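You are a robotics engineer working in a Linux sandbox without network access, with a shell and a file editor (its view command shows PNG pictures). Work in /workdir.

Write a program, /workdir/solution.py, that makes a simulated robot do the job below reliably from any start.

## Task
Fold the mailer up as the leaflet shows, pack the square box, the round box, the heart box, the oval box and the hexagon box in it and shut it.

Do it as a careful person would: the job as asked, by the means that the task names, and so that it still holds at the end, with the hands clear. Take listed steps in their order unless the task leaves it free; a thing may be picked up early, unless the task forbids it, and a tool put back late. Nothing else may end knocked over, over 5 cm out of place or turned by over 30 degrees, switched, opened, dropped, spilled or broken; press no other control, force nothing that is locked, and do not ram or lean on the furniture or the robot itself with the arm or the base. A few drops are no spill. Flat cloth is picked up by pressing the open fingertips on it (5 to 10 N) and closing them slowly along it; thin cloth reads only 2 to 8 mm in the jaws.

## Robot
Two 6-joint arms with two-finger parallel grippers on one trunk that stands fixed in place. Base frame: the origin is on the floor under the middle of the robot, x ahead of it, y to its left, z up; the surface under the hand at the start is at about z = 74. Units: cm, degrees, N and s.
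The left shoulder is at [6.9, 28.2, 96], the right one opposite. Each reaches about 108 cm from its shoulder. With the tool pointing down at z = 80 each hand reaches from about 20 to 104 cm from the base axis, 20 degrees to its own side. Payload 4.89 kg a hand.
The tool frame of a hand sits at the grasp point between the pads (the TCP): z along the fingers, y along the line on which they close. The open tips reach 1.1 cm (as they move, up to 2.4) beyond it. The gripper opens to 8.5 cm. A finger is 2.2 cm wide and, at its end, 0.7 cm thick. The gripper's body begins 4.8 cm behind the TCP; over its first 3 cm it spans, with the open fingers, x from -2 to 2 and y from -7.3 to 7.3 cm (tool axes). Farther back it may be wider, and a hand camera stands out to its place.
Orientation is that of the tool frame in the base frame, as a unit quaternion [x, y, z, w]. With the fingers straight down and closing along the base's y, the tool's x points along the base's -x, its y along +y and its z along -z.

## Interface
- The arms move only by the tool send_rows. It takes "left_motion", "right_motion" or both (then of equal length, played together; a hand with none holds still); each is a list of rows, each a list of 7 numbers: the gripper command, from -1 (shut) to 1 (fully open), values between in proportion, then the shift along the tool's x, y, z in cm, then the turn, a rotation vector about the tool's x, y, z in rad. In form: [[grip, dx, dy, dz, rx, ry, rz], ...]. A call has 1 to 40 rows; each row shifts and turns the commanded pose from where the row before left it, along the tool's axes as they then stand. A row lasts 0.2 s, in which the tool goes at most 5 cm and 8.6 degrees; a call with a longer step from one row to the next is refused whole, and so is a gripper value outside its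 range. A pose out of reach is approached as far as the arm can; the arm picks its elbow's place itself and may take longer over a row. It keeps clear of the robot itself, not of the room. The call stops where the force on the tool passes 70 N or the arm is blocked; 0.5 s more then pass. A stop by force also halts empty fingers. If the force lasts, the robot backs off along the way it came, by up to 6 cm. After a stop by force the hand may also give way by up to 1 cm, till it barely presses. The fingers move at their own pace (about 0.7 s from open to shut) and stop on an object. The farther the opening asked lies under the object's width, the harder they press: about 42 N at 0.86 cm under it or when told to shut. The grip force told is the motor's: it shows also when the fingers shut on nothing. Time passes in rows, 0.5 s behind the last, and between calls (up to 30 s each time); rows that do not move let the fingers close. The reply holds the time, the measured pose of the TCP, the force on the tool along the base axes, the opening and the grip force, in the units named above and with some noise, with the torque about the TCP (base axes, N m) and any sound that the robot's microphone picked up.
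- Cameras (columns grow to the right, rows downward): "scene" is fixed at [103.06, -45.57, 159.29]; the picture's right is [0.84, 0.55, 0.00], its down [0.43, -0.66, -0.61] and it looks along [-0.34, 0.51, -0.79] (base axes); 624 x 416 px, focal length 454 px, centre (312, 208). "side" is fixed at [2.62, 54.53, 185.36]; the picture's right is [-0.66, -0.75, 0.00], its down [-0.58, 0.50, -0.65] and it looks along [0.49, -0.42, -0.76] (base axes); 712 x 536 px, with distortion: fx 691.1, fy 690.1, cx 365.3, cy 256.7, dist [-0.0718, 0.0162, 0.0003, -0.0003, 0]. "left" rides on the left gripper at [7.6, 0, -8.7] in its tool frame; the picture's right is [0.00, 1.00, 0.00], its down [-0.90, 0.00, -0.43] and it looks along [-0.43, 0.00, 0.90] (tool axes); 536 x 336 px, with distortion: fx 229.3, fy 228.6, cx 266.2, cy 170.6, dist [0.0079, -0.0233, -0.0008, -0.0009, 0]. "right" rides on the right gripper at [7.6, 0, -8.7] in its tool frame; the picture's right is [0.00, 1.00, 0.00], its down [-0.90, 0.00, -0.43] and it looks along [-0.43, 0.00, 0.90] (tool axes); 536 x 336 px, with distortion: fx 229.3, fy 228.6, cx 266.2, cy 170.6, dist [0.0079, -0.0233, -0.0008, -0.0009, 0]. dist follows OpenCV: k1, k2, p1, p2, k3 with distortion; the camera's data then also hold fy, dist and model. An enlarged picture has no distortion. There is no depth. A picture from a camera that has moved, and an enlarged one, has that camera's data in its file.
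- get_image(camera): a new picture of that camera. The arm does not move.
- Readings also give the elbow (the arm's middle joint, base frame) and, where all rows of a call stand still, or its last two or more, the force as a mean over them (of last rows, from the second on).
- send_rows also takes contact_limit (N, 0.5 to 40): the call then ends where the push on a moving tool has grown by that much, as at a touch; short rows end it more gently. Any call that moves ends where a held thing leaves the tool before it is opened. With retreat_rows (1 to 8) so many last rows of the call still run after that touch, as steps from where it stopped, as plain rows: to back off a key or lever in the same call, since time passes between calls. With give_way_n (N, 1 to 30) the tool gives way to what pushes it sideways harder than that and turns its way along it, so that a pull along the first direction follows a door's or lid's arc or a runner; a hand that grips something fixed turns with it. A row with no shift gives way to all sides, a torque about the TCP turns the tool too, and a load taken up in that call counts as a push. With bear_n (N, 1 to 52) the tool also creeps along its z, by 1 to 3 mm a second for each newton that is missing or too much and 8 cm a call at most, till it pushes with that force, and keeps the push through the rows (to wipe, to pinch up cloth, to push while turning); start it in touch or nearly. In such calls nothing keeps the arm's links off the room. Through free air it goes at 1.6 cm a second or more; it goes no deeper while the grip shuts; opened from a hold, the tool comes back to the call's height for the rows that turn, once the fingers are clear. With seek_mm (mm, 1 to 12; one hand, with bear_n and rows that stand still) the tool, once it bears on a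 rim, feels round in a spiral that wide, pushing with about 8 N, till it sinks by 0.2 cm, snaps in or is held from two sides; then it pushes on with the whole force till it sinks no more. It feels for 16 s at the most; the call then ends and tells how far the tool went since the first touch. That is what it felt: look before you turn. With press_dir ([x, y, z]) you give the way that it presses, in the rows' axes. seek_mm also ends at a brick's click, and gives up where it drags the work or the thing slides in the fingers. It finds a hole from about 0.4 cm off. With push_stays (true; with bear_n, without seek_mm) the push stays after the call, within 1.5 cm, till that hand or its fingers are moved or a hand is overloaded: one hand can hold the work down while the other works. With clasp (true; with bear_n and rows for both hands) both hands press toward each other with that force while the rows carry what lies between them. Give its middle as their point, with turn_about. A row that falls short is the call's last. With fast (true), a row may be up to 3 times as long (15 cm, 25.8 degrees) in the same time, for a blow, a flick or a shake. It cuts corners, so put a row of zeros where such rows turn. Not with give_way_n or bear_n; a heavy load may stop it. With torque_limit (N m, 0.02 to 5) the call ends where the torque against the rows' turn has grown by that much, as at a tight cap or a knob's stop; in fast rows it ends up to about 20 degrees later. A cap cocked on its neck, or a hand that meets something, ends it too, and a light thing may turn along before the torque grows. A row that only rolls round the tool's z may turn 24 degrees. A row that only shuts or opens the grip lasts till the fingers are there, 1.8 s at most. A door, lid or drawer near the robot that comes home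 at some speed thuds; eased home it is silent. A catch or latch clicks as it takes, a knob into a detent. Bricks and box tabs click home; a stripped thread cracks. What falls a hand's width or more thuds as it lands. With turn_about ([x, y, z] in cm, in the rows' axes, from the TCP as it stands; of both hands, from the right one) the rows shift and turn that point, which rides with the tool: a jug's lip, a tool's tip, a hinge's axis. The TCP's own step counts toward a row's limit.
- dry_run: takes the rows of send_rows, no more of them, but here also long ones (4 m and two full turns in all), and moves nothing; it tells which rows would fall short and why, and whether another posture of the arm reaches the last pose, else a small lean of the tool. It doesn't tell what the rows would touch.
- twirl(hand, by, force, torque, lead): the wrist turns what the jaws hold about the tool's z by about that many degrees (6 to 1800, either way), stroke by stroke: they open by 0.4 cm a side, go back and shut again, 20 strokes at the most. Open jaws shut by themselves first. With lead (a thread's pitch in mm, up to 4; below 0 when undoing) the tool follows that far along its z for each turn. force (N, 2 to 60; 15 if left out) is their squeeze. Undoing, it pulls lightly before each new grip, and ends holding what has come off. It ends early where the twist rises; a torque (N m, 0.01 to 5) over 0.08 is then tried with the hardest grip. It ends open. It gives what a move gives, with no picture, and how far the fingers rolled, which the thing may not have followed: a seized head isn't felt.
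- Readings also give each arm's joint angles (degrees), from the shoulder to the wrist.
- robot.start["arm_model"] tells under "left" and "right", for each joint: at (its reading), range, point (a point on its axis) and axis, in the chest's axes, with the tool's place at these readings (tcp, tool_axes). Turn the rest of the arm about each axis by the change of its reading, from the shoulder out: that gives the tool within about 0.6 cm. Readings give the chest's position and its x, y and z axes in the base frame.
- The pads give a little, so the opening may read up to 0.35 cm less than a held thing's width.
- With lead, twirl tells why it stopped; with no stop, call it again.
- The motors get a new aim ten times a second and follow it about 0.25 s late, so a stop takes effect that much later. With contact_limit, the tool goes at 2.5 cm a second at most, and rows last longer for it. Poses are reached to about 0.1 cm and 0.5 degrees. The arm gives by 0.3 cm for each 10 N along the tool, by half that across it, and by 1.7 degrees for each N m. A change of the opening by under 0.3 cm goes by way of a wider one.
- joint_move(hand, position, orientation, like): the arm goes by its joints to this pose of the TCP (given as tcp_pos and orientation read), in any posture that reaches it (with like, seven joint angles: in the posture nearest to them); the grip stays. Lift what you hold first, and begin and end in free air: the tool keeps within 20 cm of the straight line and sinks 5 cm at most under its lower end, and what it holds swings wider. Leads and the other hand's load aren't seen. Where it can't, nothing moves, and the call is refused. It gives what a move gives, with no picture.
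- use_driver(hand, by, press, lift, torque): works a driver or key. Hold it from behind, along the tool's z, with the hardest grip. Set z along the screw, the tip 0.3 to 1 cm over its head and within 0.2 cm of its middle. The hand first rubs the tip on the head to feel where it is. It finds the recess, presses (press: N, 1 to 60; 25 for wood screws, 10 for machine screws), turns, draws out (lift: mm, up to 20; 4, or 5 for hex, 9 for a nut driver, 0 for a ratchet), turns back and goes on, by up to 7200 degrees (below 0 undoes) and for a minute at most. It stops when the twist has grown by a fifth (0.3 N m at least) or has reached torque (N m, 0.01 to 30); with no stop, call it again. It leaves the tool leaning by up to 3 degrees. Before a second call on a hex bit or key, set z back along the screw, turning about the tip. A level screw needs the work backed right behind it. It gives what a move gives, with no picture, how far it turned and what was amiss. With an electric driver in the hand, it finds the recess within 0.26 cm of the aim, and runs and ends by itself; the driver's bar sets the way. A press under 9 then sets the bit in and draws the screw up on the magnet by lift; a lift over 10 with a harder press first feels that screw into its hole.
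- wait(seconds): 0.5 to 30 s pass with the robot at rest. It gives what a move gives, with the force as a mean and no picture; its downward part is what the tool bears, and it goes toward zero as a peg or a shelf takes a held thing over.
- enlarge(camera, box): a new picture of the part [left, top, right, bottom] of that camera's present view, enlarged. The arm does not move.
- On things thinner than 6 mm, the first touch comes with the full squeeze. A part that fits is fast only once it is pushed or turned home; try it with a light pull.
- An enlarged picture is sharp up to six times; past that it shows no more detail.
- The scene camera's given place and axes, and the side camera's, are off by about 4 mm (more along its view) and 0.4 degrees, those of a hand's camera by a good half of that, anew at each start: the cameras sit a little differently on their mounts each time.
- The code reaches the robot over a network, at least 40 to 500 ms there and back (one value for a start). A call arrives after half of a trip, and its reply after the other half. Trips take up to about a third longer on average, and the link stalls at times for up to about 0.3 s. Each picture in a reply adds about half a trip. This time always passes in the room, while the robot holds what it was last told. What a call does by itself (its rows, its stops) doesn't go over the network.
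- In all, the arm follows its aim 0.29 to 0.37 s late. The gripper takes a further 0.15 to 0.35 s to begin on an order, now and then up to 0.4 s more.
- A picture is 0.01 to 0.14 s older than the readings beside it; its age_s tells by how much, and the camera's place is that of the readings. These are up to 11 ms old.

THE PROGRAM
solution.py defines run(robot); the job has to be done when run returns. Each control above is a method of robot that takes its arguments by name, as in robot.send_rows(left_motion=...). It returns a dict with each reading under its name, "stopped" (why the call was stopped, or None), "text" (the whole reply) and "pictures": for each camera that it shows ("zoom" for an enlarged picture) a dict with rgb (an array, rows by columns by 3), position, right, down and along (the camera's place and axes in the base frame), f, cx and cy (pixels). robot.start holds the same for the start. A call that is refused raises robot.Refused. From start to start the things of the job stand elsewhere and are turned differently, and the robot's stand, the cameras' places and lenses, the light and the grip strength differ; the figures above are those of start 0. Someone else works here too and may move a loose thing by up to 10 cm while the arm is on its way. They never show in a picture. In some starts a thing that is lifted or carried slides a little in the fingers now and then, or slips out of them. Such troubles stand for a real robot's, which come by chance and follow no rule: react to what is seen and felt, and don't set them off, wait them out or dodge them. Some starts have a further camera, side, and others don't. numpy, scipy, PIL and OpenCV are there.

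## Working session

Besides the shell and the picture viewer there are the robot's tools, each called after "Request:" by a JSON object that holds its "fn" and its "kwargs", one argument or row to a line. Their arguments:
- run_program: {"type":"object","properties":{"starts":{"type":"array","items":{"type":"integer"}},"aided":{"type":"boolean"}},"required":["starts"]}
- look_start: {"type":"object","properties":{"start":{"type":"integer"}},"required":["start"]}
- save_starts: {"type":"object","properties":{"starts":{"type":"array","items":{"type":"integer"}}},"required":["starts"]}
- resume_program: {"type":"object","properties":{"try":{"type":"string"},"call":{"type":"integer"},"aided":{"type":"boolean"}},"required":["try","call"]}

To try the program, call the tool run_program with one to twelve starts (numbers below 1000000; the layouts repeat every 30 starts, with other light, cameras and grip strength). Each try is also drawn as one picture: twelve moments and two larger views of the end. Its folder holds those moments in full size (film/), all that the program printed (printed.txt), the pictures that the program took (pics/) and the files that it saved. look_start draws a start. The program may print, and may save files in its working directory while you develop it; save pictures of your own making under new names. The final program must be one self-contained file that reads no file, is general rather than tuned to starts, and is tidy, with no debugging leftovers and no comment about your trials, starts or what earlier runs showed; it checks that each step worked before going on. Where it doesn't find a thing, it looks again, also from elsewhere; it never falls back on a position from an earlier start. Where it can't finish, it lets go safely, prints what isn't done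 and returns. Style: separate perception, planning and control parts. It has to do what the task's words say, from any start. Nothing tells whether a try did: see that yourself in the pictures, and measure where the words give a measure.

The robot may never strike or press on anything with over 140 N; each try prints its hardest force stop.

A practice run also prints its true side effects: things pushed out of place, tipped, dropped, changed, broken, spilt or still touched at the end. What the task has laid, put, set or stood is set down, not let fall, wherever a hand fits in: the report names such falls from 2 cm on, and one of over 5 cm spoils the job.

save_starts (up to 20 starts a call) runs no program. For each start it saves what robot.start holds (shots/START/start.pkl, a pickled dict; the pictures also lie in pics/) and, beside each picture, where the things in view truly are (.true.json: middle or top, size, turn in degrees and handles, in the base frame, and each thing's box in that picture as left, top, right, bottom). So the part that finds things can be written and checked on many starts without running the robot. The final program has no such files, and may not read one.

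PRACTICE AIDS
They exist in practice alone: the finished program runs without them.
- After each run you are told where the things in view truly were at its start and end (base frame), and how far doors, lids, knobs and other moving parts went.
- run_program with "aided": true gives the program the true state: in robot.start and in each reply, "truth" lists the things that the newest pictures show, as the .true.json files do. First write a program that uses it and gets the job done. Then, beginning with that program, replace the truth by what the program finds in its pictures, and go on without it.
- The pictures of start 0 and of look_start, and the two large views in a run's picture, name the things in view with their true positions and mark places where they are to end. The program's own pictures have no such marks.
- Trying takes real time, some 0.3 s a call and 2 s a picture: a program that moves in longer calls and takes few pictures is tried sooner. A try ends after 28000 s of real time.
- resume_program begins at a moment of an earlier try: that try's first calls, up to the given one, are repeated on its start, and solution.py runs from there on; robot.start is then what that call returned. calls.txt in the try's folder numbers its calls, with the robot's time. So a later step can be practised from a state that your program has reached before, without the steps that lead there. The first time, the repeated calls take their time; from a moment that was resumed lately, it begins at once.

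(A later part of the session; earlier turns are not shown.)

```bash
cd /workdir && ls && wc -l src/* && cat mk.py sub.py
```

```text
bench.py
build.py
clr.py
dev
mk.py
mont.py
ov.py
pics
runs
shots
solution.py
src
start0
sub.py
tb.py
tmp1.py
tmp2.py
tmp3.py
tv.py
  170 src/a_model.py
  345 src/b_perception.py
  229 src/c_planning.py
  224 src/d_control.py
  657 src/e_job.py
 1625 total
"""mk.py [final] | [until=N] [from=RUN:STEP] [tries=N] [v=1]"""
import sys,base64,pickle,glob,zlib
o=dict(a.split('=') for a in sys.argv[1:] if '=' in a)
src=''.join(open(f).read() for f in sorted(glob.glob('src/[a-z]_*.py')))
if 'final' not in sys.argv:
    st='';fr=0
    if 'from' in o:
        r,fr=o['from'].split(':'); d=glob.glob(f'runs/{r}*')[0]; b=open(f'{d}/ck_{fr}.pkl','rb').read(); st=base64.b64encode(zlib.compress(b)).decode()
        print('resume',d[5:],'call',pickle.loads(b)['n'])
    src+=open('dev/shim.py').read()+f"\nSTATE={st!r}\nFROM={fr}\nUNTIL={o.get('until',-1)}\nTRIES={o.get('tries',0)}\nVERBOSE={o.get('v',0)}\n"
if 'exp' in o: src+=open(o['exp']).read()
compile(src,'s','exec'); open('solution.py','w').write(src)
def sub(f,a,b,n=1):
    s=open(f).read(); assert s.count(a)>=1,(f,a); open(f,'w').write(s.replace(a,b,n))
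def between(f,a,b,new):
    s=open(f).read(); i=s.index(a); j=s.index(b,i) if b else len(s); open(f,'w').write(s[:i]+new+s[j:])
M,P,L,C,J,S='src/a_model.py','src/b_perception.py','src/c_planning.py','src/d_control.py','src/e_job.py','dev/shim.py'
```

```bash
cd /workdir && cat src/e_job.py
```

```text
# =============================================================================
# The job
# =============================================================================

ENDS = {'near': -1, 'far': 1}
SIDES = [end + ' side' for end in ENDS]
EARS = [f'{end} {row} ear' for row in ('front', 'back') for end in ENDS]
WINGS = [end + ' wing' for end in ENDS]
COVER = ['back wall', 'lid']
TOWARD_ROBOT = -X

# After a hitch, the hinges that a step moves are measured anew.
Step = namedtuple('Step', 'title action hinges')


class Job:
    """The steps of the job, and what is known so far of the things on the table."""

    def __init__(self, robot):
        self.arms = Arms(robot)
        self.hands = {name: Hand(self.arms, name) for name in HANDS}
        self.table = None
        self.frame = None       # of the mailer
        self.angles = {}        # of its creases; 0 if not named
        self.boxes = {}         # x, y and turn of each box
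        self.packed = []

    @property
    def lid_hand(self):
        return self.hands['right' if self.frame.mirrored else 'left']

    @property
    def front_hand(self):
        return self.hands['left' if self.frame.mirrored else 'right']

    @property
    def headroom(self):
        """The height at which fingertips pass over the mailer."""
        return 21 if self.angles.get('back wall', 0) > 15 else 9

    def tool(self, *args, **kwargs):
        return Tool(self.frame, *args, **kwargs)

    def rest_pose(self, hand):
        return Pose(vec(62, 42 * SIDE[hand.name], TABLE + 26), tool_axes(TOWARD_ROBOT), OPEN)

    def withdraw(self, *hands):
        travel_together({hand: self.rest_pose(hand) for hand in hands or self.hands.values()}, height=20)

    # ---- looking ------------------------------------------------------------

    def view_from(self, hand, place, camera=TOWARD_ROBOT):
        hand.travel(within_reach(hand.name, Pose(vec(*place), tool_axes(camera), OPEN)), rest=1)
        return hand.look()

    def overviews(self):
        """Views of the whole table, a few at a time, from ever other places."""
        for x, y, z in ((70, 28, 40), (80, 38, 32), (60, 18, 45)):
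            views = []
            for hand in self.hands.values():
                self.withdraw(*(other for other in self.hands.values() if other is not hand))
                views += [self.view_from(hand, (x, across * SIDE[hand.name], TABLE + z)) for across in (y, y - 24)]
            yield views

    def note_boxes(self, views, least=0.6):
        for name in BOXES:
            score, box = max((find_box(view, name, self.table) for view in views), key=lambda found: found[0])
            known = self.boxes.get(name)
            if score > least and (known is None or np.linalg.norm(box[:2] - known[:2]) > 1.5):
                self.boxes[name] = box

    def survey(self):
        views = []
        for more in self.overviews():
            views += more
            self.table = TableMap(views)
            self.frame = self.table.find_blank()
            if self.frame is not None:
                self.note_boxes(views, 0.45)
                if len(self.boxes) == len(BOXES):
                    break
        if self.frame is None:
            raise Failure('the mailer is not to be seen')
        self.frame = fit_mailer(views, self.frame, {})[0]
        self.table.mark_leaflet(self.frame)
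        for hand in self.hands.values():
            hand.table = self.table
        self.calibrate()

    def calibrate(self):
        """Learn how the hand cameras sit from views of the flat blank from several sides."""
        middle, views = self.frame.world(BLANK_MIDDLE), []
        for hand in reversed(self.hands.values()):
            side = SIDE[hand.name]
            for camera, offset in (((-1, 0), (1, 0, 24)), ((0, side), (-2, 6 * side, 22)),
                                   ((-1, side), (-2, 12 * side, 18))):
                views.append(self.view_from(hand, middle + offset, camera))
            self.withdraw(hand)
        self.frame, _, share = fit_mailer(views, self.frame, {}, calibrate=True)
        if share < 0.7:
            for hand in self.hands.values():
                hand.camera.mount[:] = 0
            raise Hitch('the mailer is not where it was')

    def look_pose(self, hand, shy=0):
        """From here a hand sees the mailer; with `shy`, from farther out, beside the other hand."""
        y, camera = (-5 - shy, -Y) if hand is self.front_hand else (21 + shy / 2, Y)
        return within_reach(hand.name, self.tool(camera).at((0, y, 19), OPEN))

    def fit(self, views, hinges=(), guess=None):
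        """Update the mailer's frame and these hinges; False if it isn't where it is thought to be."""
        guess = guess or self.frame
        frame, angles, share = fit_mailer(views, guess, self.angles)
        if hinges:
            frame = frame if share > 0.35 else guess
            for name in hinges:
                angles = rough_angles(views, frame, angles, name)
            frame, angles, share = fit_mailer(views, frame, angles, hinges)
        if share < 0.5:
            return False
        self.frame, self.angles = frame, angles
        return True

    def inspect(self, hinges=()):
        """Look at the mailer with both hands, and search for it if it has gone."""
        searches = self.overviews()
        while True:
            hands = self.front_hand, self.lid_hand
            travel_together({hand: self.look_pose(hand) for hand in hands}, self.headroom)
            views = [hand.look() for hand in hands]
            if self.fit(views, hinges) or self.fit(views, hinges, rough_frame(views, self.frame, self.angles)):
                self.note_boxes(views)
                return
            views = next(searches, None)
            if views is None:
                raise Failure('the mailer is not to be seen')
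            self.withdraw()
            self.fit(views, hinges, rough_frame(views, self.frame, self.angles))
            self.note_boxes(views)

    def clamp(self, holder, spot, force, lean=25, toward=None):
        """Hold the mailer down with one hand and make sure with the other that it lies as thought."""
        looker = self.lid_hand if holder is self.front_hand else self.front_hand
        looker.travel(self.look_pose(looker, shy=7))
        toward = toward or (0, 1 if holder is self.lid_hand else -1)
        holder.press(self.tool(toward, lean), spot, force)
        before, view = self.frame, looker.look()
        if not self.fit([view]) or np.any(np.abs(self.frame.pose - before.pose) > (1, 1, 4)):
            raise Hitch('the mailer has moved')
        self.note_boxes([view])
        if self.boxes_near(self.table.paint(panel_polygons(self.frame, self.angles)), 5):
            raise Hitch('a box is in the way')

    # ---- making room --------------------------------------------------------

    def boxes_near(self, area, distance):
        room = self.table.distance(area)
        return [name for name, box in self.boxes.items()
                if name not in self.packed and self.table.read(room, box) < distance]

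    def settle(self):
        """Have the mailer lie at the work place, with no box close to it."""
        for _ in range(8):
            goal = work_place(self.table, self.frame)
            miss = goal.pose - self.frame.pose
            in_place = np.all(np.abs(miss) < ((2.5, 3, 8) if self.packed else (1.2, 2, 4)))
            swept = swept_area(self.table, self.frame, self.frame if in_place else goal)
            final = self.table.paint(panel_polygons(self.frame if in_place else goal, self.angles))
            crowd = set() if in_place else set(self.boxes_near(swept, 4.7))
            if self.angles.get('flap', 0) < 60:
                crowd.update(self.boxes_near(final, 5.8))
            if in_place and not crowd:
                return
            for name in sorted(crowd):
                self.move_box(name, swept)
            if not crowd:
                flat = max(self.angles.get(name, 0) for name in SIDES) < 60
                (self.slide_blank if flat else self.slide_tray)(goal)
                self.frame = goal
            self.inspect()
        raise Failure('the mailer does not get to the work place')

    def slide_blank(self, goal):
        """Slide the flat blank over the table, caged between two fingertips."""
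        hands = self.front_hand, self.lid_hand
        diagonal = min((-1, 1), key=lambda diagonal: max(
            posture(hand.name, pose).stretch for hand, pose in zip(hands, cage(self.frame, diagonal))))

        def move(frames, z, gap, **options):
            ways = zip(*(cage(frame, diagonal, z, gap) for frame in frames))
            return self.arms.move({hand.name: way for hand, way in zip(hands, ways)}, **options)

        travel_together(dict(zip(hands, cage(self.frame, diagonal, 5, 0.7))))
        if move([self.frame], 0.8, 0.7, step=0.5, touch=7):
            raise Hitch('something is in the way of the fingers')
        move([self.frame], -0.3, 0.7, step=0.4, rest=1)
        move([self.frame], -0.3, -0.1, step=0.3)
        move(map(goal.at, np.linspace(self.frame.pose, goal.pose, 12)), -0.3, -0.1, step=0.7, swing=2)
        move([goal], -0.1, 0.6, step=0.3)
        move([goal], 8, 0.6)

    def slide_tray(self, goal):
        """Slide the mailer by a side that stands."""
        hand, across = self.front_hand, -1 if self.angles['near side'] > 60 else 1

        def pinch(frame, z, opening=None):
            return Tool(frame, -Y).at((across * (FLOOR_X + 0.15), 0, z), opening)

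        hand.travel(pinch(self.frame, 6, 1.9))
        hand.lower(pinch(self.frame, 3.1))
        hand.jaws(SHUT)
        hand.move(*[pinch(goal.at(pose), 3.1) for pose in np.linspace(self.frame.pose, goal.pose, 6)],
                  step=0.6, swing=2)
        hand.jaws(1.5)
        hand.move(pinch(goal, 9))

    # ---- folding ------------------------------------------------------------

    def raise_sides(self):
        hand = self.front_hand
        self.clamp(self.lid_hand, (0, 5.5), 40)
        for name, outward in zip(SIDES, (-X, X)):
            if self.angles.get(name, 0) < 70:
                hinge = FLOOR_X * outward
                if self.angles.get(name, 0) < 15:
                    pry(hand, self.tool(TOWARD_ROBOT, 8, -Y, lead=-outward), hinge + 2 * Y, outward, 4.1, 14, 42)
                else:
                    hand.travel(self.tool(TOWARD_ROBOT, lead=-outward).at(hinge + 4.8 * outward + 0.5 * Z, SHUT))
                fold(hand, self.tool(TOWARD_ROBOT, 30, -Y, lead=-outward), hinge, outward, 4.1, 160, 8)
                self.angles[name] = 88
                self.angles.update({name.replace('side', row + ' ear'): -20 for row in ('front', 'back')})
        self.inspect(SIDES + EARS)
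        if min(self.angles[name] for name in SIDES) < 70:
            raise Hitch('a side does not stand')

    def fold_ear(self, hand, across, along):
        """Swing the ear at one corner round its upright crease."""
        tool, hinge = self.tool(along * Y, 15), vec(9.65 * across, 6.85 * along, 1.9)

        def at(angle, offset=0):
            length = vec(-across * sind(angle), along * cosd(angle), 0)
            normal = vec(across * cosd(angle), along * sind(angle), 0)
            contact = np.r_[-np.clip(3 * tool.direction(normal)[:2], -1, 1) * (FINGER, 0.85), TIP]
            return tool.at(hinge + 3.7 * length + 0.15 * normal + offset, SHUT, contact)

        hand.travel(at(-55, 4 * Z))
        hand.lower(at(-55))
        hand.move(*map(at, np.linspace(-50, 140, 20)), step=1, rest=20)
        hand.move(*map(at, np.linspace(140, 65, 5)), at(65, 7 * Z), step=1.5)

    def fold_ears(self):
        for row, along, hand, holder, spot, force in (
                ('front', -1, self.front_hand, self.lid_hand, (0, 3), 25),
                ('back', 1, self.lid_hand, self.front_hand, (0, -3), 25)):
            names = {f'{end} {row} ear': across for end, across in ENDS.items()}
            if min(self.angles.get(name, 0) for name in names) < 55:
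                self.clamp(holder, spot, force)
            for name, across in names.items():
                if self.angles.get(name, 0) < 55:
                    self.fold_ear(hand, across, along)
                    self.angles[name] = 80
        self.inspect(SIDES + EARS)
        if min(self.angles[name] for name in EARS) < 55:
            raise Hitch('an ear is not folded in')

    def crease_inner_wall(self):
        """Break the double crease while the front wall still lies flat, so that it rolls over later."""
        hand = self.front_hand
        self.clamp(self.lid_hand, (0, -8.3), 40, lean=35)
        pry(hand, self.tool(-Y, 2, lead=Y), ROLL_Y * Y, -Y, 4.3, 16, 48)

        def at(r, z, lean):
            return self.tool(-Y, lean, lead=Y).at((0, ROLL_Y - r, z))

        hand.move(at(4.2, 0.15, 3), at(3.8, 0.3, 8), at(3, 0.9, 20), at(2, 1.8, 25), at(0.7, 2.9, 25),
                  step=0.5, rest=10)
        hand.move(at(2.2, 2.2, 20), at(5, 2, 0), at(5, 9, 0), step=1.5)
        self.angles.update(FRONT_CREASED)

    def straighten_sides(self):
        hand = self.front_hand
        for outward in (-X, X):
            tool = self.tool(TOWARD_ROBOT, 30, -Y, lead=-outward)
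            outside, inside = (tool.at(reach * outward + (0, -1, 2.8), SHUT) for reach in (11, 9))
            hand.travel(outside)
            hand.move(inside, step=0.5, rest=4)
            hand.move(outside)

    def raise_front_wall(self):
        hand = self.front_hand

        def at(r, z, lean):
            return self.tool(-Y, lean, lead=Y).at((0, -FLOOR_Y - r, z), SHUT)

        def round_foot(angle, r):
            return at(r * cosd(angle), r * sind(angle), 25)

        def round_top(angle):
            return at(0.15 * cosd(angle) - 3.1 * sind(angle), 4.25 + 3.1 * cosd(angle) + 0.15 * sind(angle),
                      25 - angle / 6)

        hand.travel(at(9.45, 1, 0))
        hand.move(at(7.2, 1.1, 25), round_foot(20, 7), round_foot(35, 6.9), step=0.5)
        hand.move(*[round_foot(angle, 6.9) for angle in (45, 60, 75)], round_foot(89, 7), step=0.7, rest=2)
        hand.move(*map(round_top, (15, 30, 45, 60, 70)), step=0.7, rest=15)
        hand.move(round_top(30), round_foot(75, 7.3), round_foot(55, 9), round_foot(50, 14), step=1.5)
        self.angles.update(FRONT_RAISED)

    def roll_front_wall(self):
        """Come down astride the wall and pinch it, which brings its tabs over their slots."""
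        hand = self.front_hand

        def astride(y, z, lean, gap, toward=-Y):
            tool = self.tool(TOWARD_ROBOT, lean, toward)
            return tool.at((-5.5, y, z), None, vec(0, -tool.direction(Y)[1].round() * gap / 2, tip_length(gap)))

        hand.travel(astride(-16, 9, 45, 3.4)._replace(opening=3.4))
        hand.move(astride(-14, 4.2, 45, 3.4))
        hand.move(*[astride(y, z, lean, 3.4) for y, z, lean in (
            (-10, 4.2, 45), (-7.5, 3.7, 45), (-7.4, 3.4, 30), (-7.35, 3, 15), (-7.35, 2.3, 0))],
< truncated lines 323-348 >
...her.move(raised(pincher.aim, 9))

    def fold_front(self):
        if self.angles.get('front wall', 0) < 20 and self.angles.get('inner wall', 0) < 10:
            self.crease_inner_wall()
            self.lid_hand.press(self.tool(Y, 25), (0, 3.5), 30)
        else:
            self.clamp(self.lid_hand, (0, 3.5), 30)
        if self.angles['front wall'] < 80:
            self.straighten_sides()
        if self.angles['front wall'] < 20:
            self.arms.clicks = 0
            self.raise_front_wall()
        self.roll_front_wall()
        self.lock_front_wall()
        self.angles.update({name: 90 for name in SIDES + [end + ' front ear' for end in ENDS]})
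        self.inspect(['front wall'])
        if self.arms.clicks < 2 or self.angles['front wall'] < 80:
            raise Hitch('the tabs have not clicked home')

    def fold_tuck(self):
        """Fold the wings and the flap.  The flap is left a little short: its spring holds the lid shut."""
        hand = self.lid_hand
        self.clamp(self.front_hand, (0, 14), 40, lean=30)
        for name, outward, angle in zip(WINGS, (-X, X), (170, 164)):
            if self.angles.get(name, 0) < 85:
                hinge = LID_X * outward + 17.5 * Y
                if self.angles.get(name, 0) < 15:
                    pry(hand, self.tool(TOWARD_ROBOT, 8, Y, lead=-outward), hinge, outward, TUCK, 14, 45)
                else:
                    hand.travel(self.tool(TOWARD_ROBOT, lead=-outward).at(hinge + 4 * outward + 0.5 * Z, SHUT))
                fold(hand, self.tool(TOWARD_ROBOT, 30, Y, lead=-outward), hinge + 2 * Y, outward, TUCK, angle, 8)
                self.angles[name] = 95
        if self.angles.get('flap', 0) < 15:
            pry(hand, self.tool(Y, 2, lead=-Y), FLAP_Y * Y, Y, TUCK, 17, 48)
            fold(hand, self.tool(Y, 3, lead=-Y), FLAP_Y * Y, Y, TUCK, 138, 4)
            self.angles['flap'] = 82
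        self.inspect(WINGS + ['flap'])
        if min(self.angles[name] for name in WINGS + ['flap']) < 60:
            raise Hitch('the wings and the flap do not stand')

    # ---- packing ------------------------------------------------------------

    def obstacles(self, name):
        others = {other: box for other, box in self.boxes.items() if other != name}
        return Obstacles(self.table, self.frame, self.angles, others)

    def search_box(self, name):
        self.boxes.pop(name, None)
        for views in self.overviews():
            self.note_boxes(views, 0.45)
            if name in self.boxes:
                self.withdraw()
                return
        raise Failure(f'the {name} is not to be seen')

    def plan_move(self, name, keep_clear=None):
        """A grasp, the pose at which to let go and whether that is in the mailer.

        A box that cannot go straight into its cell is parked first, as is one that is only in the way.
        """
        box, obstacles = self.boxes[name], self.obstacles(name)
        if keep_clear is None:
            for grasp in ranked_grasps(name, box, obstacles, (0, -10, 10, -20, 20)):
                goal = cell_pose(grasp, name, self.frame, obstacles)
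                if goal is not None:
                    return grasp, goal, True
            keep_clear = self.table.paint(panel_polygons(self.frame, self.angles))
        others = {other: box for other, box in self.boxes.items() if other != name}
        skews = (0, -20, 20, -40, 40) if BOXES[name].period > 1 else (0,)
        for leans, skews in (((0, -12, 12, -24, 24), (0,)), ((-50, -42, -30, 0, 30, 42, 50), skews)):
            for grasp in ranked_grasps(name, box, obstacles, leans, skews)[:12]:
                goal = parking_pose(grasp, self.table, keep_clear, others, obstacles)
                if goal is not None:
                    return grasp, goal, False
        raise Failure(f'no grasp of the {name} is within reach')

    def approach(self, name, keep_clear):
        """Hover over a box until it is seen just where the grasp expects it; returns the plan."""
        if name not in self.boxes:
            self.search_box(name)
        for _ in range(4):
            expected = self.boxes[name]
            hand = self.hover(self.plan_move(name, keep_clear)[0], OPEN)
            score, box = find_box(hand.look(), name, self.table)
            if score > 0.7 and np.linalg.norm(box[:2] - expected[:2]) < 2:
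                self.boxes[name] = box
                return self.plan_move(name, keep_clear)
            if score < 0.7:
                score, box = find_box(self.view_from(hand, (*expected[:2], TABLE + 24)), name, self.table)
            if score > 0.5:
                self.boxes[name] = box
            else:
                self.search_box(name)
        raise Hitch(f'the {name} is not seen clearly')

    def hover(self, grasp, opening):
        hand = self.hands[grasp.hand]
        self.clear_way(hand)
        pose = Pose(grasp.pose.place - 7 * grasp.pose.axes[:, 2], grasp.pose.axes, opening)
        hand.travel(pose, height=9 if np.linalg.norm(pose.place - hand.aim.place) > 3 else 0, rest=1)
        return hand

    def clear_way(self, hand):
        other, = (other for other in self.hands.values() if other is not hand)
        if np.linalg.norm(other.aim.place - self.rest_pose(other).place) > 1:
            self.withdraw(other)

    def move_box(self, name, keep_clear=None):
        """Take a box to its cell, or else to a free spot; True if it went to its cell."""
        grasp, goal, packing = self.approach(name, keep_clear)
        hand = self.hover(grasp, grasp.pose.opening)
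        hand.move(grasp.pose._replace(place=grasp.pose.place - 4 * grasp.pose.axes[:, 2]))
        hand.lower(grasp.pose)
        if not hand.grip(grasp.span, grasp.width - 0.8):
            raise Hitch(f'the {name} is not in the jaws')
        self.arms.carrying = grasp
        self.carry(hand, raised(goal, 5.4))
        if packing and mismatch(hand.look(), self.frame, self.angles, self.table) > 0.03:
            self.carry(hand, within_reach(hand.name, Pose(self.frame.world((0, 0, 17)), goal.axes)))
            goal = self.fit([hand.look()]) and cell_pose(grasp, name, self.frame, self.obstacles(name))
            if not goal:
                raise Hitch('the mailer has moved')
            self.carry(hand, raised(goal, 5.4))
        self.set_down(hand, goal)
        shift = goal.axes @ grasp.pose.axes.T
        place = goal.place + shift @ (Frame(*grasp.box).origin - grasp.pose.place)
        self.boxes[name] = vec(*place[:2], grasp.box[2] + heading(shift[:, 0]))
        return packing

    def carry(self, hand, goal):
        start = raised(hand.aim, max(0, goal.place[2] - hand.aim.place[2]))
        hand.move(start, step=1.5)
        hand.move(*route(hand.name, start, goal._replace(opening=None), 0, self.table), step=3, rest=1)
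        if not hand.holding:
            raise Hitch('the box has slipped out of the fingers')

    def set_down(self, hand, goal):
        hand.move(raised(goal, -0.4)._replace(opening=None), step=0.3, touch=4)
        if hand.pose.place[2] > goal.place[2] + 1.4:
            raise Hitch('the box does not go all the way down')
        hand.jaws(hand.pose.opening + 0.9)
        self.arms.carrying = None
        hand.move(raised(hand.aim, 7), step=1.5)

    def stands_in_cell(self, view, name):
        score, box = find_box(view, name, self.table, CARD)
        if score > 0.5:
            self.boxes[name] = box
        return score > 0.5 and np.linalg.norm(self.frame.local([*box[:2], 0])[:2] - CELLS[name][:2]) < 1

    def pack(self, names):
        """Bring those of the boxes to their cells that are not there yet, and see that all stand well."""
        for name in names:
            if name not in self.packed and not any(self.move_box(name) for _ in range(3)):
                raise Failure(f'the {name} cannot be brought within reach of the mailer')
        hand = min(self.hands.values(), key=lambda hand: np.linalg.norm(hand.aim.place - self.frame.origin))
        view = self.view_from(hand, self.frame.world((3, 2, 22)))
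        if not self.fit([view]):
            raise Hitch('the mailer has moved')
        self.packed = [name for name in names if self.stands_in_cell(view, name)]
        for name in names:
            if name not in self.packed:
                raise Hitch(f'the {name} does not stand in its place')

    # ---- shutting -----------------------------------------------------------

    def raise_back_wall(self):
        """Lift the lid by its near wing until the back wall stands, and let the crease set."""
        if self.angles.get('back wall', 0) > 30:
            return
        hand = self.lid_hand
        self.clamp(self.front_hand, FREE_CELL, 40, lean=30, toward=(0.4, -1))

        def pinch(wall, lid, back=0, up=0):
            y = FLOOR_Y + WALL * cosd(wall) + 3.63 * cosd(lid) - 2.25 * sind(lid)
            z = CARD / 2 + WALL * sind(wall) + 3.63 * sind(lid) + 2.25 * cosd(lid)
            x, _, along = (self.frame.axes @ turn(X, lid - 43) @ turn(Y, 5) @ tool_axes(-Y)).T
            place = self.frame.world((-8.5, y + back, z + up)) - (TIP - 1) * along
            return Pose(place, np.c_[x, np.cross(along, x), along])

        now = self.angles.get('back wall', 0)
        hand.travel(pinch(now, now, 3.1, 7.6)._replace(opening=2.5))
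        hand.move(pinch(now, now, 1.7, 4.1))
        hand.lower(pinch(now, now))
        hand.jaws(SHUT)
        if not 0.1 < hand.pose.opening < 0.7:
            raise Hitch('the wing is not in the jaws')
        self.angles['back wall'] = 44
        hand.move(*[pinch(*angles) for angles in np.linspace((now, now), (96, 60), 13)[1:]],
                  step=0.5, swing=4, rest=40)
        hand.move(*[pinch(angle, 58) for angle in (80, 65, 50)], step=1, rest=2)
        hand.jaws(2.5)
        hand.pause(0.5)
        self.arms.resync(hand.name)
        self.front_hand.travel(self.look_pose(self.front_hand, shy=7))
        hand.move(*[Pose(hand.aim.place + self.frame.axes @ offset) for offset in ((0, -2.5, 4), (-6, 0, 14))])
        hand.travel(self.tool(TOWARD_ROBOT).at((-14, 18, 26), SHUT), height=20)
        self.inspect(COVER)
        if self.angles['back wall'] <= 30:
            raise Hitch('the back wall does not stay up')

    def guide_flap(self, y):
        """Set a fingertip on the front wall, its edge at y.  It holds the mailer and leads the flap."""
        guide, tool = self.front_hand, self.tool(-Y, 12, lead=Y)
        guide.move(tool.at((0, y, 5)), step=0.4, rest=1)
        guide.move(tool.at((0, y, 4.1)), step=0.5, rest=2)

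    def shut_lid(self):
        """Push the lid over, tuck its flap in behind the front wall and press until the creases have set."""
        guide, hand = self.front_hand, self.lid_hand
        guide_tool, tool = self.tool(-Y, 12, lead=Y), self.tool(Y, 35, lead=-Y)

        def behind(foot, r, angle, gap=0.15):
            point = (0, FLOOR_Y + r * cosd(angle) + gap * sind(angle), foot + r * sind(angle) - gap * cosd(angle))
            return tool.at(point, SHUT)

        def on_wall(angle, r=9.5):
            return behind(CARD / 2, WALL + r, angle)

        def on_lid(angle, gap=0.15):
            return behind(CARD / 2 + WALL, 9.5, angle, gap)

        def push(*angles):
            for angle in angles:
                hand.move(on_lid(angle), step=0.7, rest=2)
                if hand.force[2] > 20:
                    hand.move(*map(on_lid, np.linspace(angle, 115, 8)), tool.at((0, 12, 22)), step=1)
                    raise Hitch('the lid jams')

        guide.travel(guide_tool.at((0, -6.8, 5.6), SHUT))
        guide.trim()
        self.guide_flap(-6.8)
        hand.travel(tool.at((0, 27, 22), SHUT), height=20)
        hand.move(on_wall(25, 13), rest=2)
        hand.move(on_wall(36, 12.5), on_wall(50, 11.5), *map(on_wall, (65, 78, 90)),
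                  *map(on_lid, range(98, 151, 8)), step=1, rest=2)
        push(154, 159)
        guide.move(guide_tool.at((0, -6.8, 5)), step=0.5)
        self.guide_flap(-5.8)
        push(164, 167, 170)
        guide.move(guide_tool.at((0, -6.2, 4.9)), guide_tool.at((0, -7.5, 5)), guide_tool.at((0, -14, 10)), step=1.5)
        push(173, 176, 178)
        hand.move(on_lid(180, -0.2), step=0.4, rest=2)
        self.arms.robot.wait(seconds=30)
        hand.move(on_lid(175), on_lid(165), step=0.3, rest=2)
        hand.move(tool.at((0, 12, 22)), step=2)
        self.angles.update({'back wall': 88, 'lid': 90, 'flap': 88})
        self.inspect(COVER)
        if self.angles['back wall'] + self.angles['lid'] < 168:
            raise Hitch('the lid does not stay shut')

    # ---- the whole ----------------------------------------------------------

    def steps(self):
        yield Step('find the things', self.survey, None)
        yield Step('raise the sides', self.raise_sides, SIDES + EARS)
        yield Step('fold the ears in', self.fold_ears, SIDES + EARS)
        yield Step('fold the front wall over', self.fold_front, ['front wall'])
        yield Step('fold the wings and the flap', self.fold_tuck, WINGS + ['flap'])
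        for count, name in enumerate(BOXES, 1):
            yield Step(f'pack the {name}', partial(self.pack, list(BOXES)[:count]), [])
        yield Step('raise the back wall', self.raise_back_wall, COVER)
        yield Step('shut the lid', self.shut_lid, COVER)

    def let_go(self):
        """Put down what is held, and lift both hands out of the work."""
        grasp = self.arms.carrying
        if grasp is not None:
            hand = self.hands[grasp.hand]
            hand.pause(0.5)
            with suppress(Hitch):
                if hand.holding:
                    self.carry(hand, raised(grasp.pose, 5.4))
                    self.set_down(hand, grasp.pose)
            self.arms.carrying = None
        for hand in sorted(self.hands.values(), key=lambda hand: hand.force[2]):
            with suppress(Hitch):
                if 0.1 < hand.pose.opening < 6:
                    hand.jaws(hand.pose.opening + 1.5)
                hand.move(raised(hand.aim, max(0, TABLE + 13 - hand.aim.place[2])), step=1.5, rest=2)
            self.arms.resync(hand.name)

    def persist(self, step, tries=5):
        for attempt in range(tries):
            try:
                if attempt:
                    self.let_go()
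                if step.hinges is not None:
                    if attempt:
                        self.inspect(step.hinges)
                    self.settle()
                return step.action()
            except Hitch as hitch:
                print(f'{step.title}: {hitch}')
        raise Failure(f'no success in {tries} tries')


def run(robot):
    job = Job(robot)
    steps = list(job.steps())
    try:
        while steps:
            job.persist(steps[0])
            steps.pop(0)
    except (Failure, robot.Refused) as failure:
        print(f'Stopped: {failure}.  Not done: {", ".join(step.title for step in steps)}.')
        job.let_go()
    with suppress(Hitch):
        job.withdraw()
```

```bash
cd /workdir && sed -n 320,352p src/e_job.py; cat src/d_control.py
```

```text
        hand.move(astride(-14, 4.2, 45, 3.4))
        hand.move(*[astride(y, z, lean, 3.4) for y, z, lean in (
            (-10, 4.2, 45), (-7.5, 3.7, 45), (-7.4, 3.4, 30), (-7.35, 3, 15), (-7.35, 2.3, 0))],
            step=0.4, swing=2.5, rest=2)
        self.angles.update(FRONT_SPRUNG)
        hand.move(astride(-7.7, 2.3, 0, 3.4))
        hand.jaws(2.5)
        hand.move(astride(-7.35, 1.2, 15, 2.5, TOWARD_ROBOT), step=0.4, swing=3, rest=2)
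        hand.move(astride(-7.35, 1.1, 15, 1.6, TOWARD_ROBOT))
        hand.jaws(SHUT)
        for z in (1.2, 1.6, 2.0):       # tabs that dig into the floor come free as the pinch rises
            hand.move(astride(-7.35, z, 15, 0.95, TOWARD_ROBOT), step=0.2, rest=5)
            if 0.6 < hand.pose.opening < 1.15:
                return
        raise Hitch('the front wall is not rolled over')

    def lock_front_wall(self):
        """Press on the rolled wall and ease the pinch, so that the tabs click home."""
        pincher, presser = self.front_hand, self.lid_hand
        on_top = partial(self.tool(Y, 20).at, opening=SHUT, contact=TIP * Z)
        presser.travel(on_top((6, -6.7, 6)), rest=2)
        for force, opening in ((42, 0.7), (55, 1.1)):
            for _ in range(4):
                if presser.force[2] < force - 4 and presser.aim.place[2] > TABLE + 3.6:
                    presser.move(raised(presser.aim, (presser.force[2] - force) / 24), step=0.5, rest=2)
            pincher.move(Pose(opening=opening), rest=10)
        presser.move(on_top((6, -6.7, 6)), on_top((6, -3, 10)), step=1.5)
        pincher.jaws(5)
        pincher.move(raised(pincher.aim, 9))

    def fold_front(self):
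        if self.angles.get('front wall', 0) < 20 and self.angles.get('inner wall', 0) < 10:
            self.crease_inner_wall()


# =============================================================================
# Control
# =============================================================================

class Hitch(Failure):
    """Something went amiss that a new look and a new try may mend."""


class Arms:
    """Turns poses into rows, and keeps track of the poses that the robot was told."""

    MAX_ROWS = 40

    def __init__(self, robot):
        self.robot = robot
        self.reading = robot.start
        self.aims = {hand: self.measured(hand) for hand in HANDS}
        self.clicks = 0
        self.carrying = None    # the grasp, while a box is in a hand

    def measured(self, hand):
        axes = Rotation.from_quat(self.reading[hand + '_orientation']).as_matrix()
        return Pose(vec(*self.reading[hand + '_tcp_pos']), axes, self.reading[hand + '_opening'])

    def force(self, hand):
        return vec(*self.reading[hand + '_wrist_force'])

    def resync(self, hand):
        self.aims[hand] = self.measured(hand)._replace(opening=self.aims[hand].opening)

    def _interpolate(self, hand, way, step, swing):
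        poses, last = [], self.aims[hand]
        for pose in way:
            pose = Pose(*(old if new is None else new for old, new in zip(last, pose)))
            shift = pose.place - last.place
            rotation = Rotation.from_matrix(last.axes.T @ pose.axes).as_rotvec(degrees=True)
            count = int(np.ceil(max(np.linalg.norm(shift) / step, np.linalg.norm(rotation) / swing, 0.1) - 1e-6))
            for part in np.arange(1, count + 1) / count:
                axes = last.axes @ Rotation.from_rotvec(rotation * part, degrees=True).as_matrix()
                poses.append(Pose(last.place + shift * part, axes, pose.opening))
            last = pose
        return poses

    def _row(self, hand, pose):
        last, self.aims[hand] = self.aims[hand], pose
        row = np.r_[np.clip(2 * pose.opening / OPEN - 1, -1, 1), (pose.place - last.place) @ last.axes,
                    Rotation.from_matrix(last.axes.T @ pose.axes).as_rotvec()]
        return row.round(7).tolist()

    def move(self, ways, step=4., swing=8., rest=0, touch=None):
        """Lead hands through their poses; True if a touch ended it."""
        paths = {hand: self._interpolate(hand, way, step, swing) for hand, way in ways.items()}
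        count = max(map(len, paths.values())) + rest
        options = {'contact_limit': touch} if touch else {}
        for first in range(0, count, self.MAX_ROWS):
            span = range(first, min(first + self.MAX_ROWS, count))
            rows = {hand + '_motion': [self._row(hand, path[min(i, len(path) - 1)]) for i in span]
                    for hand, path in paths.items()}
            self.reading = self.robot.send_rows(**rows, **options)
            self.clicks += sum(line.count('click') for line in self.reading['text'].splitlines()
                               if line.startswith('heard'))
            stopped = self.reading['stopped']
            if not stopped:
                continue
            told = {hand: paths.get(hand, [self.aims[hand]]) for hand in HANDS}
            for hand in HANDS:
                self.resync(hand)
            if 'held thing' in stopped and not self.carrying:
                # Only card has sprung out of the jaws: both hands take up again what they were doing.
                done = first + int(re.search(r'row (\d+)', stopped)[1])
                return self.move({hand: path[min(done, len(path) - 1):] for hand, path in told.items()},
                                 step, swing, rest, touch)
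            if touch and 'held thing' not in stopped:
                return True
            raise Hitch(stopped)
        late = self._late(ways)
        if late:
            self.reading = self.robot.wait(seconds=0.8)
            late = self._late(late)
        for hand in late:
            self.resync(hand)
        if late:
            raise Hitch(f'the {late[0]} hand fell short of its aim')
        return False

    def _late(self, hands):
        """Those hands that are farther from their aims than the force on them explains."""
        return [hand for hand in hands if np.linalg.norm(self.measured(hand).place - self.aims[hand].place)
                > 1.2 + np.linalg.norm(self.force(hand)) / 12]


class Hand:
    """One gripper with its camera."""

    def __init__(self, arms, name):
        self.arms, self.name = arms, name
        self.camera = Camera(name)
        self.table = None

    @property
    def aim(self):
        return self.arms.aims[self.name]

    @property
    def pose(self):
        return self.arms.measured(self.name)

    @property
    def force(self):
        return self.arms.force(self.name)

    @property
    def holding(self):
        return self.pose.opening - self.aim.opening > SQUEEZE / 3

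    def move(self, *way, **options):
        return self.arms.move({self.name: way}, **options)

    def route(self, goal, height=9):
        return route(self.name, self.aim, goal, height, self.table)

    def travel(self, goal, height=9, **options):
        return self.move(*self.route(goal, height), **options)

    def jaws(self, opening):
        return self.move(Pose(opening=opening))

    def grip(self, widest, narrowest):
        """Close in steps on a box, which may turn in the jaws as they do."""
        while widest > narrowest:
            self.jaws(widest - SQUEEZE)
            widest = self.pose.opening
            if widest - self.aim.opening > 0.65 * SQUEEZE:
                return True
        return False

    def pause(self, seconds):
        self.move(Pose(), rest=int(5 * seconds))

    def trim(self):
        """In free air, take out what the tool lacks of its aim."""
        goal = self.aim
        self.move(Pose(), rest=1)
        self.arms.resync(self.name)
        self.move(goal, rest=1)

    def lower(self, pose):
        """Come down gently where nothing should be in the way."""
        if self.move(pose, step=0.5, touch=7):
            raise Hitch('something is in the way of the fingers')

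    def press(self, tool, spot, force):
        """Hold the card down at a spot, with no push to any side."""
        self.travel(tool.at((*spot, 6), SHUT))
        self.lower(tool.at((*spot, 1.3)))
        self.move(tool.at((*spot, CARD - force / 50)), step=0.7, rest=2)
        for _ in range(4):
            excess = self.force - force * Z
            if abs(excess[2]) < 0.15 * force and np.hypot(*excess[:2]) < 4:
                break
            self.move(Pose(self.aim.place + excess / (50, 50, 33)), rest=2)

    def look(self):
        picture = self.arms.robot.get_image(camera=self.name)['pictures'][self.name]
        return View(self.camera, picture, self.pose.opening > OPEN - 0.3)


def travel_together(goals, height=9):
    arms = next(iter(goals)).arms
    arms.move({hand.name: hand.route(goal, height) for hand, goal in goals.items()}, rest=1)


def pry(hand, tool, hinge, outward, depth, push, angle):
    """Lift a flat panel by the friction of a fingertip on its edge, which leaves a gap under it."""
    def at(r, z):
        return tool.at(hinge + outward * r + Z * z, SHUT)

    def felt():
        return hand.force @ tool.frame.axes @ outward, hand.force[2], tool.point(hand.pose)[2]

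    hand.travel(at(depth + 0.7, 5))
    hand.lower(at(depth + 0.7, 1))
    for push in push + np.arange(3) * 2:
        r, z = depth + 0.7, -0.2
        for _ in range(3):
            hand.move(at(r, z), step=0.5, rest=2)
            _, down, height = felt()
            if down > 3.5 or height < -0.25:
                break
            z -= (6 - down) / 30
        r = depth - 0.3
        for _ in range(6):
            hand.move(at(r, z), step=0.4, rest=2)
            inward, down, height = felt()
            if abs(inward - push) < 2.5 and down < 5.5 and (down > 1.5 or height < -0.1):
                break
            r += np.clip((inward - push) / 28, -0.4, 0.4)
            z += np.clip((down - 4) / 30, -0.15, 0.15) * (height > -0.25)
        arm = depth - 0.5
        hand.move(*[at(r - arm + arm * cosd(a), z + arm * sind(a)) for a in np.linspace(0, angle + 4, 8)[1:]],
                  step=0.7, rest=2)
        caught = felt()[0] > 3
        hand.move(at(depth + 0.5, arm * sind(angle)), at(depth + 0.5, 0.2), step=1.5)
        if caught:
            return
    raise Hitch('the edge of the card slips off the fingertip')


def fold(hand, tool, hinge, outward, depth, angle, seconds):
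    """Slide under a raised panel, bend it over to an angle and hold it there, so that the crease sets."""
    def at(r, z):
        return tool.at(hinge + outward * (r - 0.2) + Z * z, SHUT)

    def on_face(a):
        return at((depth - 0.8) * cosd(a) + 0.15 * sind(a), 0.15 + (depth - 0.8) * sind(a) - 0.15 * cosd(a))

    ramp = ((22, 0.2), (35, 0.27 * depth), (45, 0.44 * depth), (55, 0.58 * depth), (70, 0.68 * depth))
    hand.move(*[at(depth * cosd(a) + 0.15 * sind(a), z) for a, z in ramp],
              *map(on_face, np.linspace(90, angle, int(abs(angle - 90) / 8) + 2)), step=0.6)
    hand.pause(seconds + 0.5)
    hand.move(*map(on_face, np.linspace(angle, 90, 4)), at(0.6 * depth, depth - 0.6),
              at(0.6 * depth + 0.5, depth + 2), step=1.5)
```

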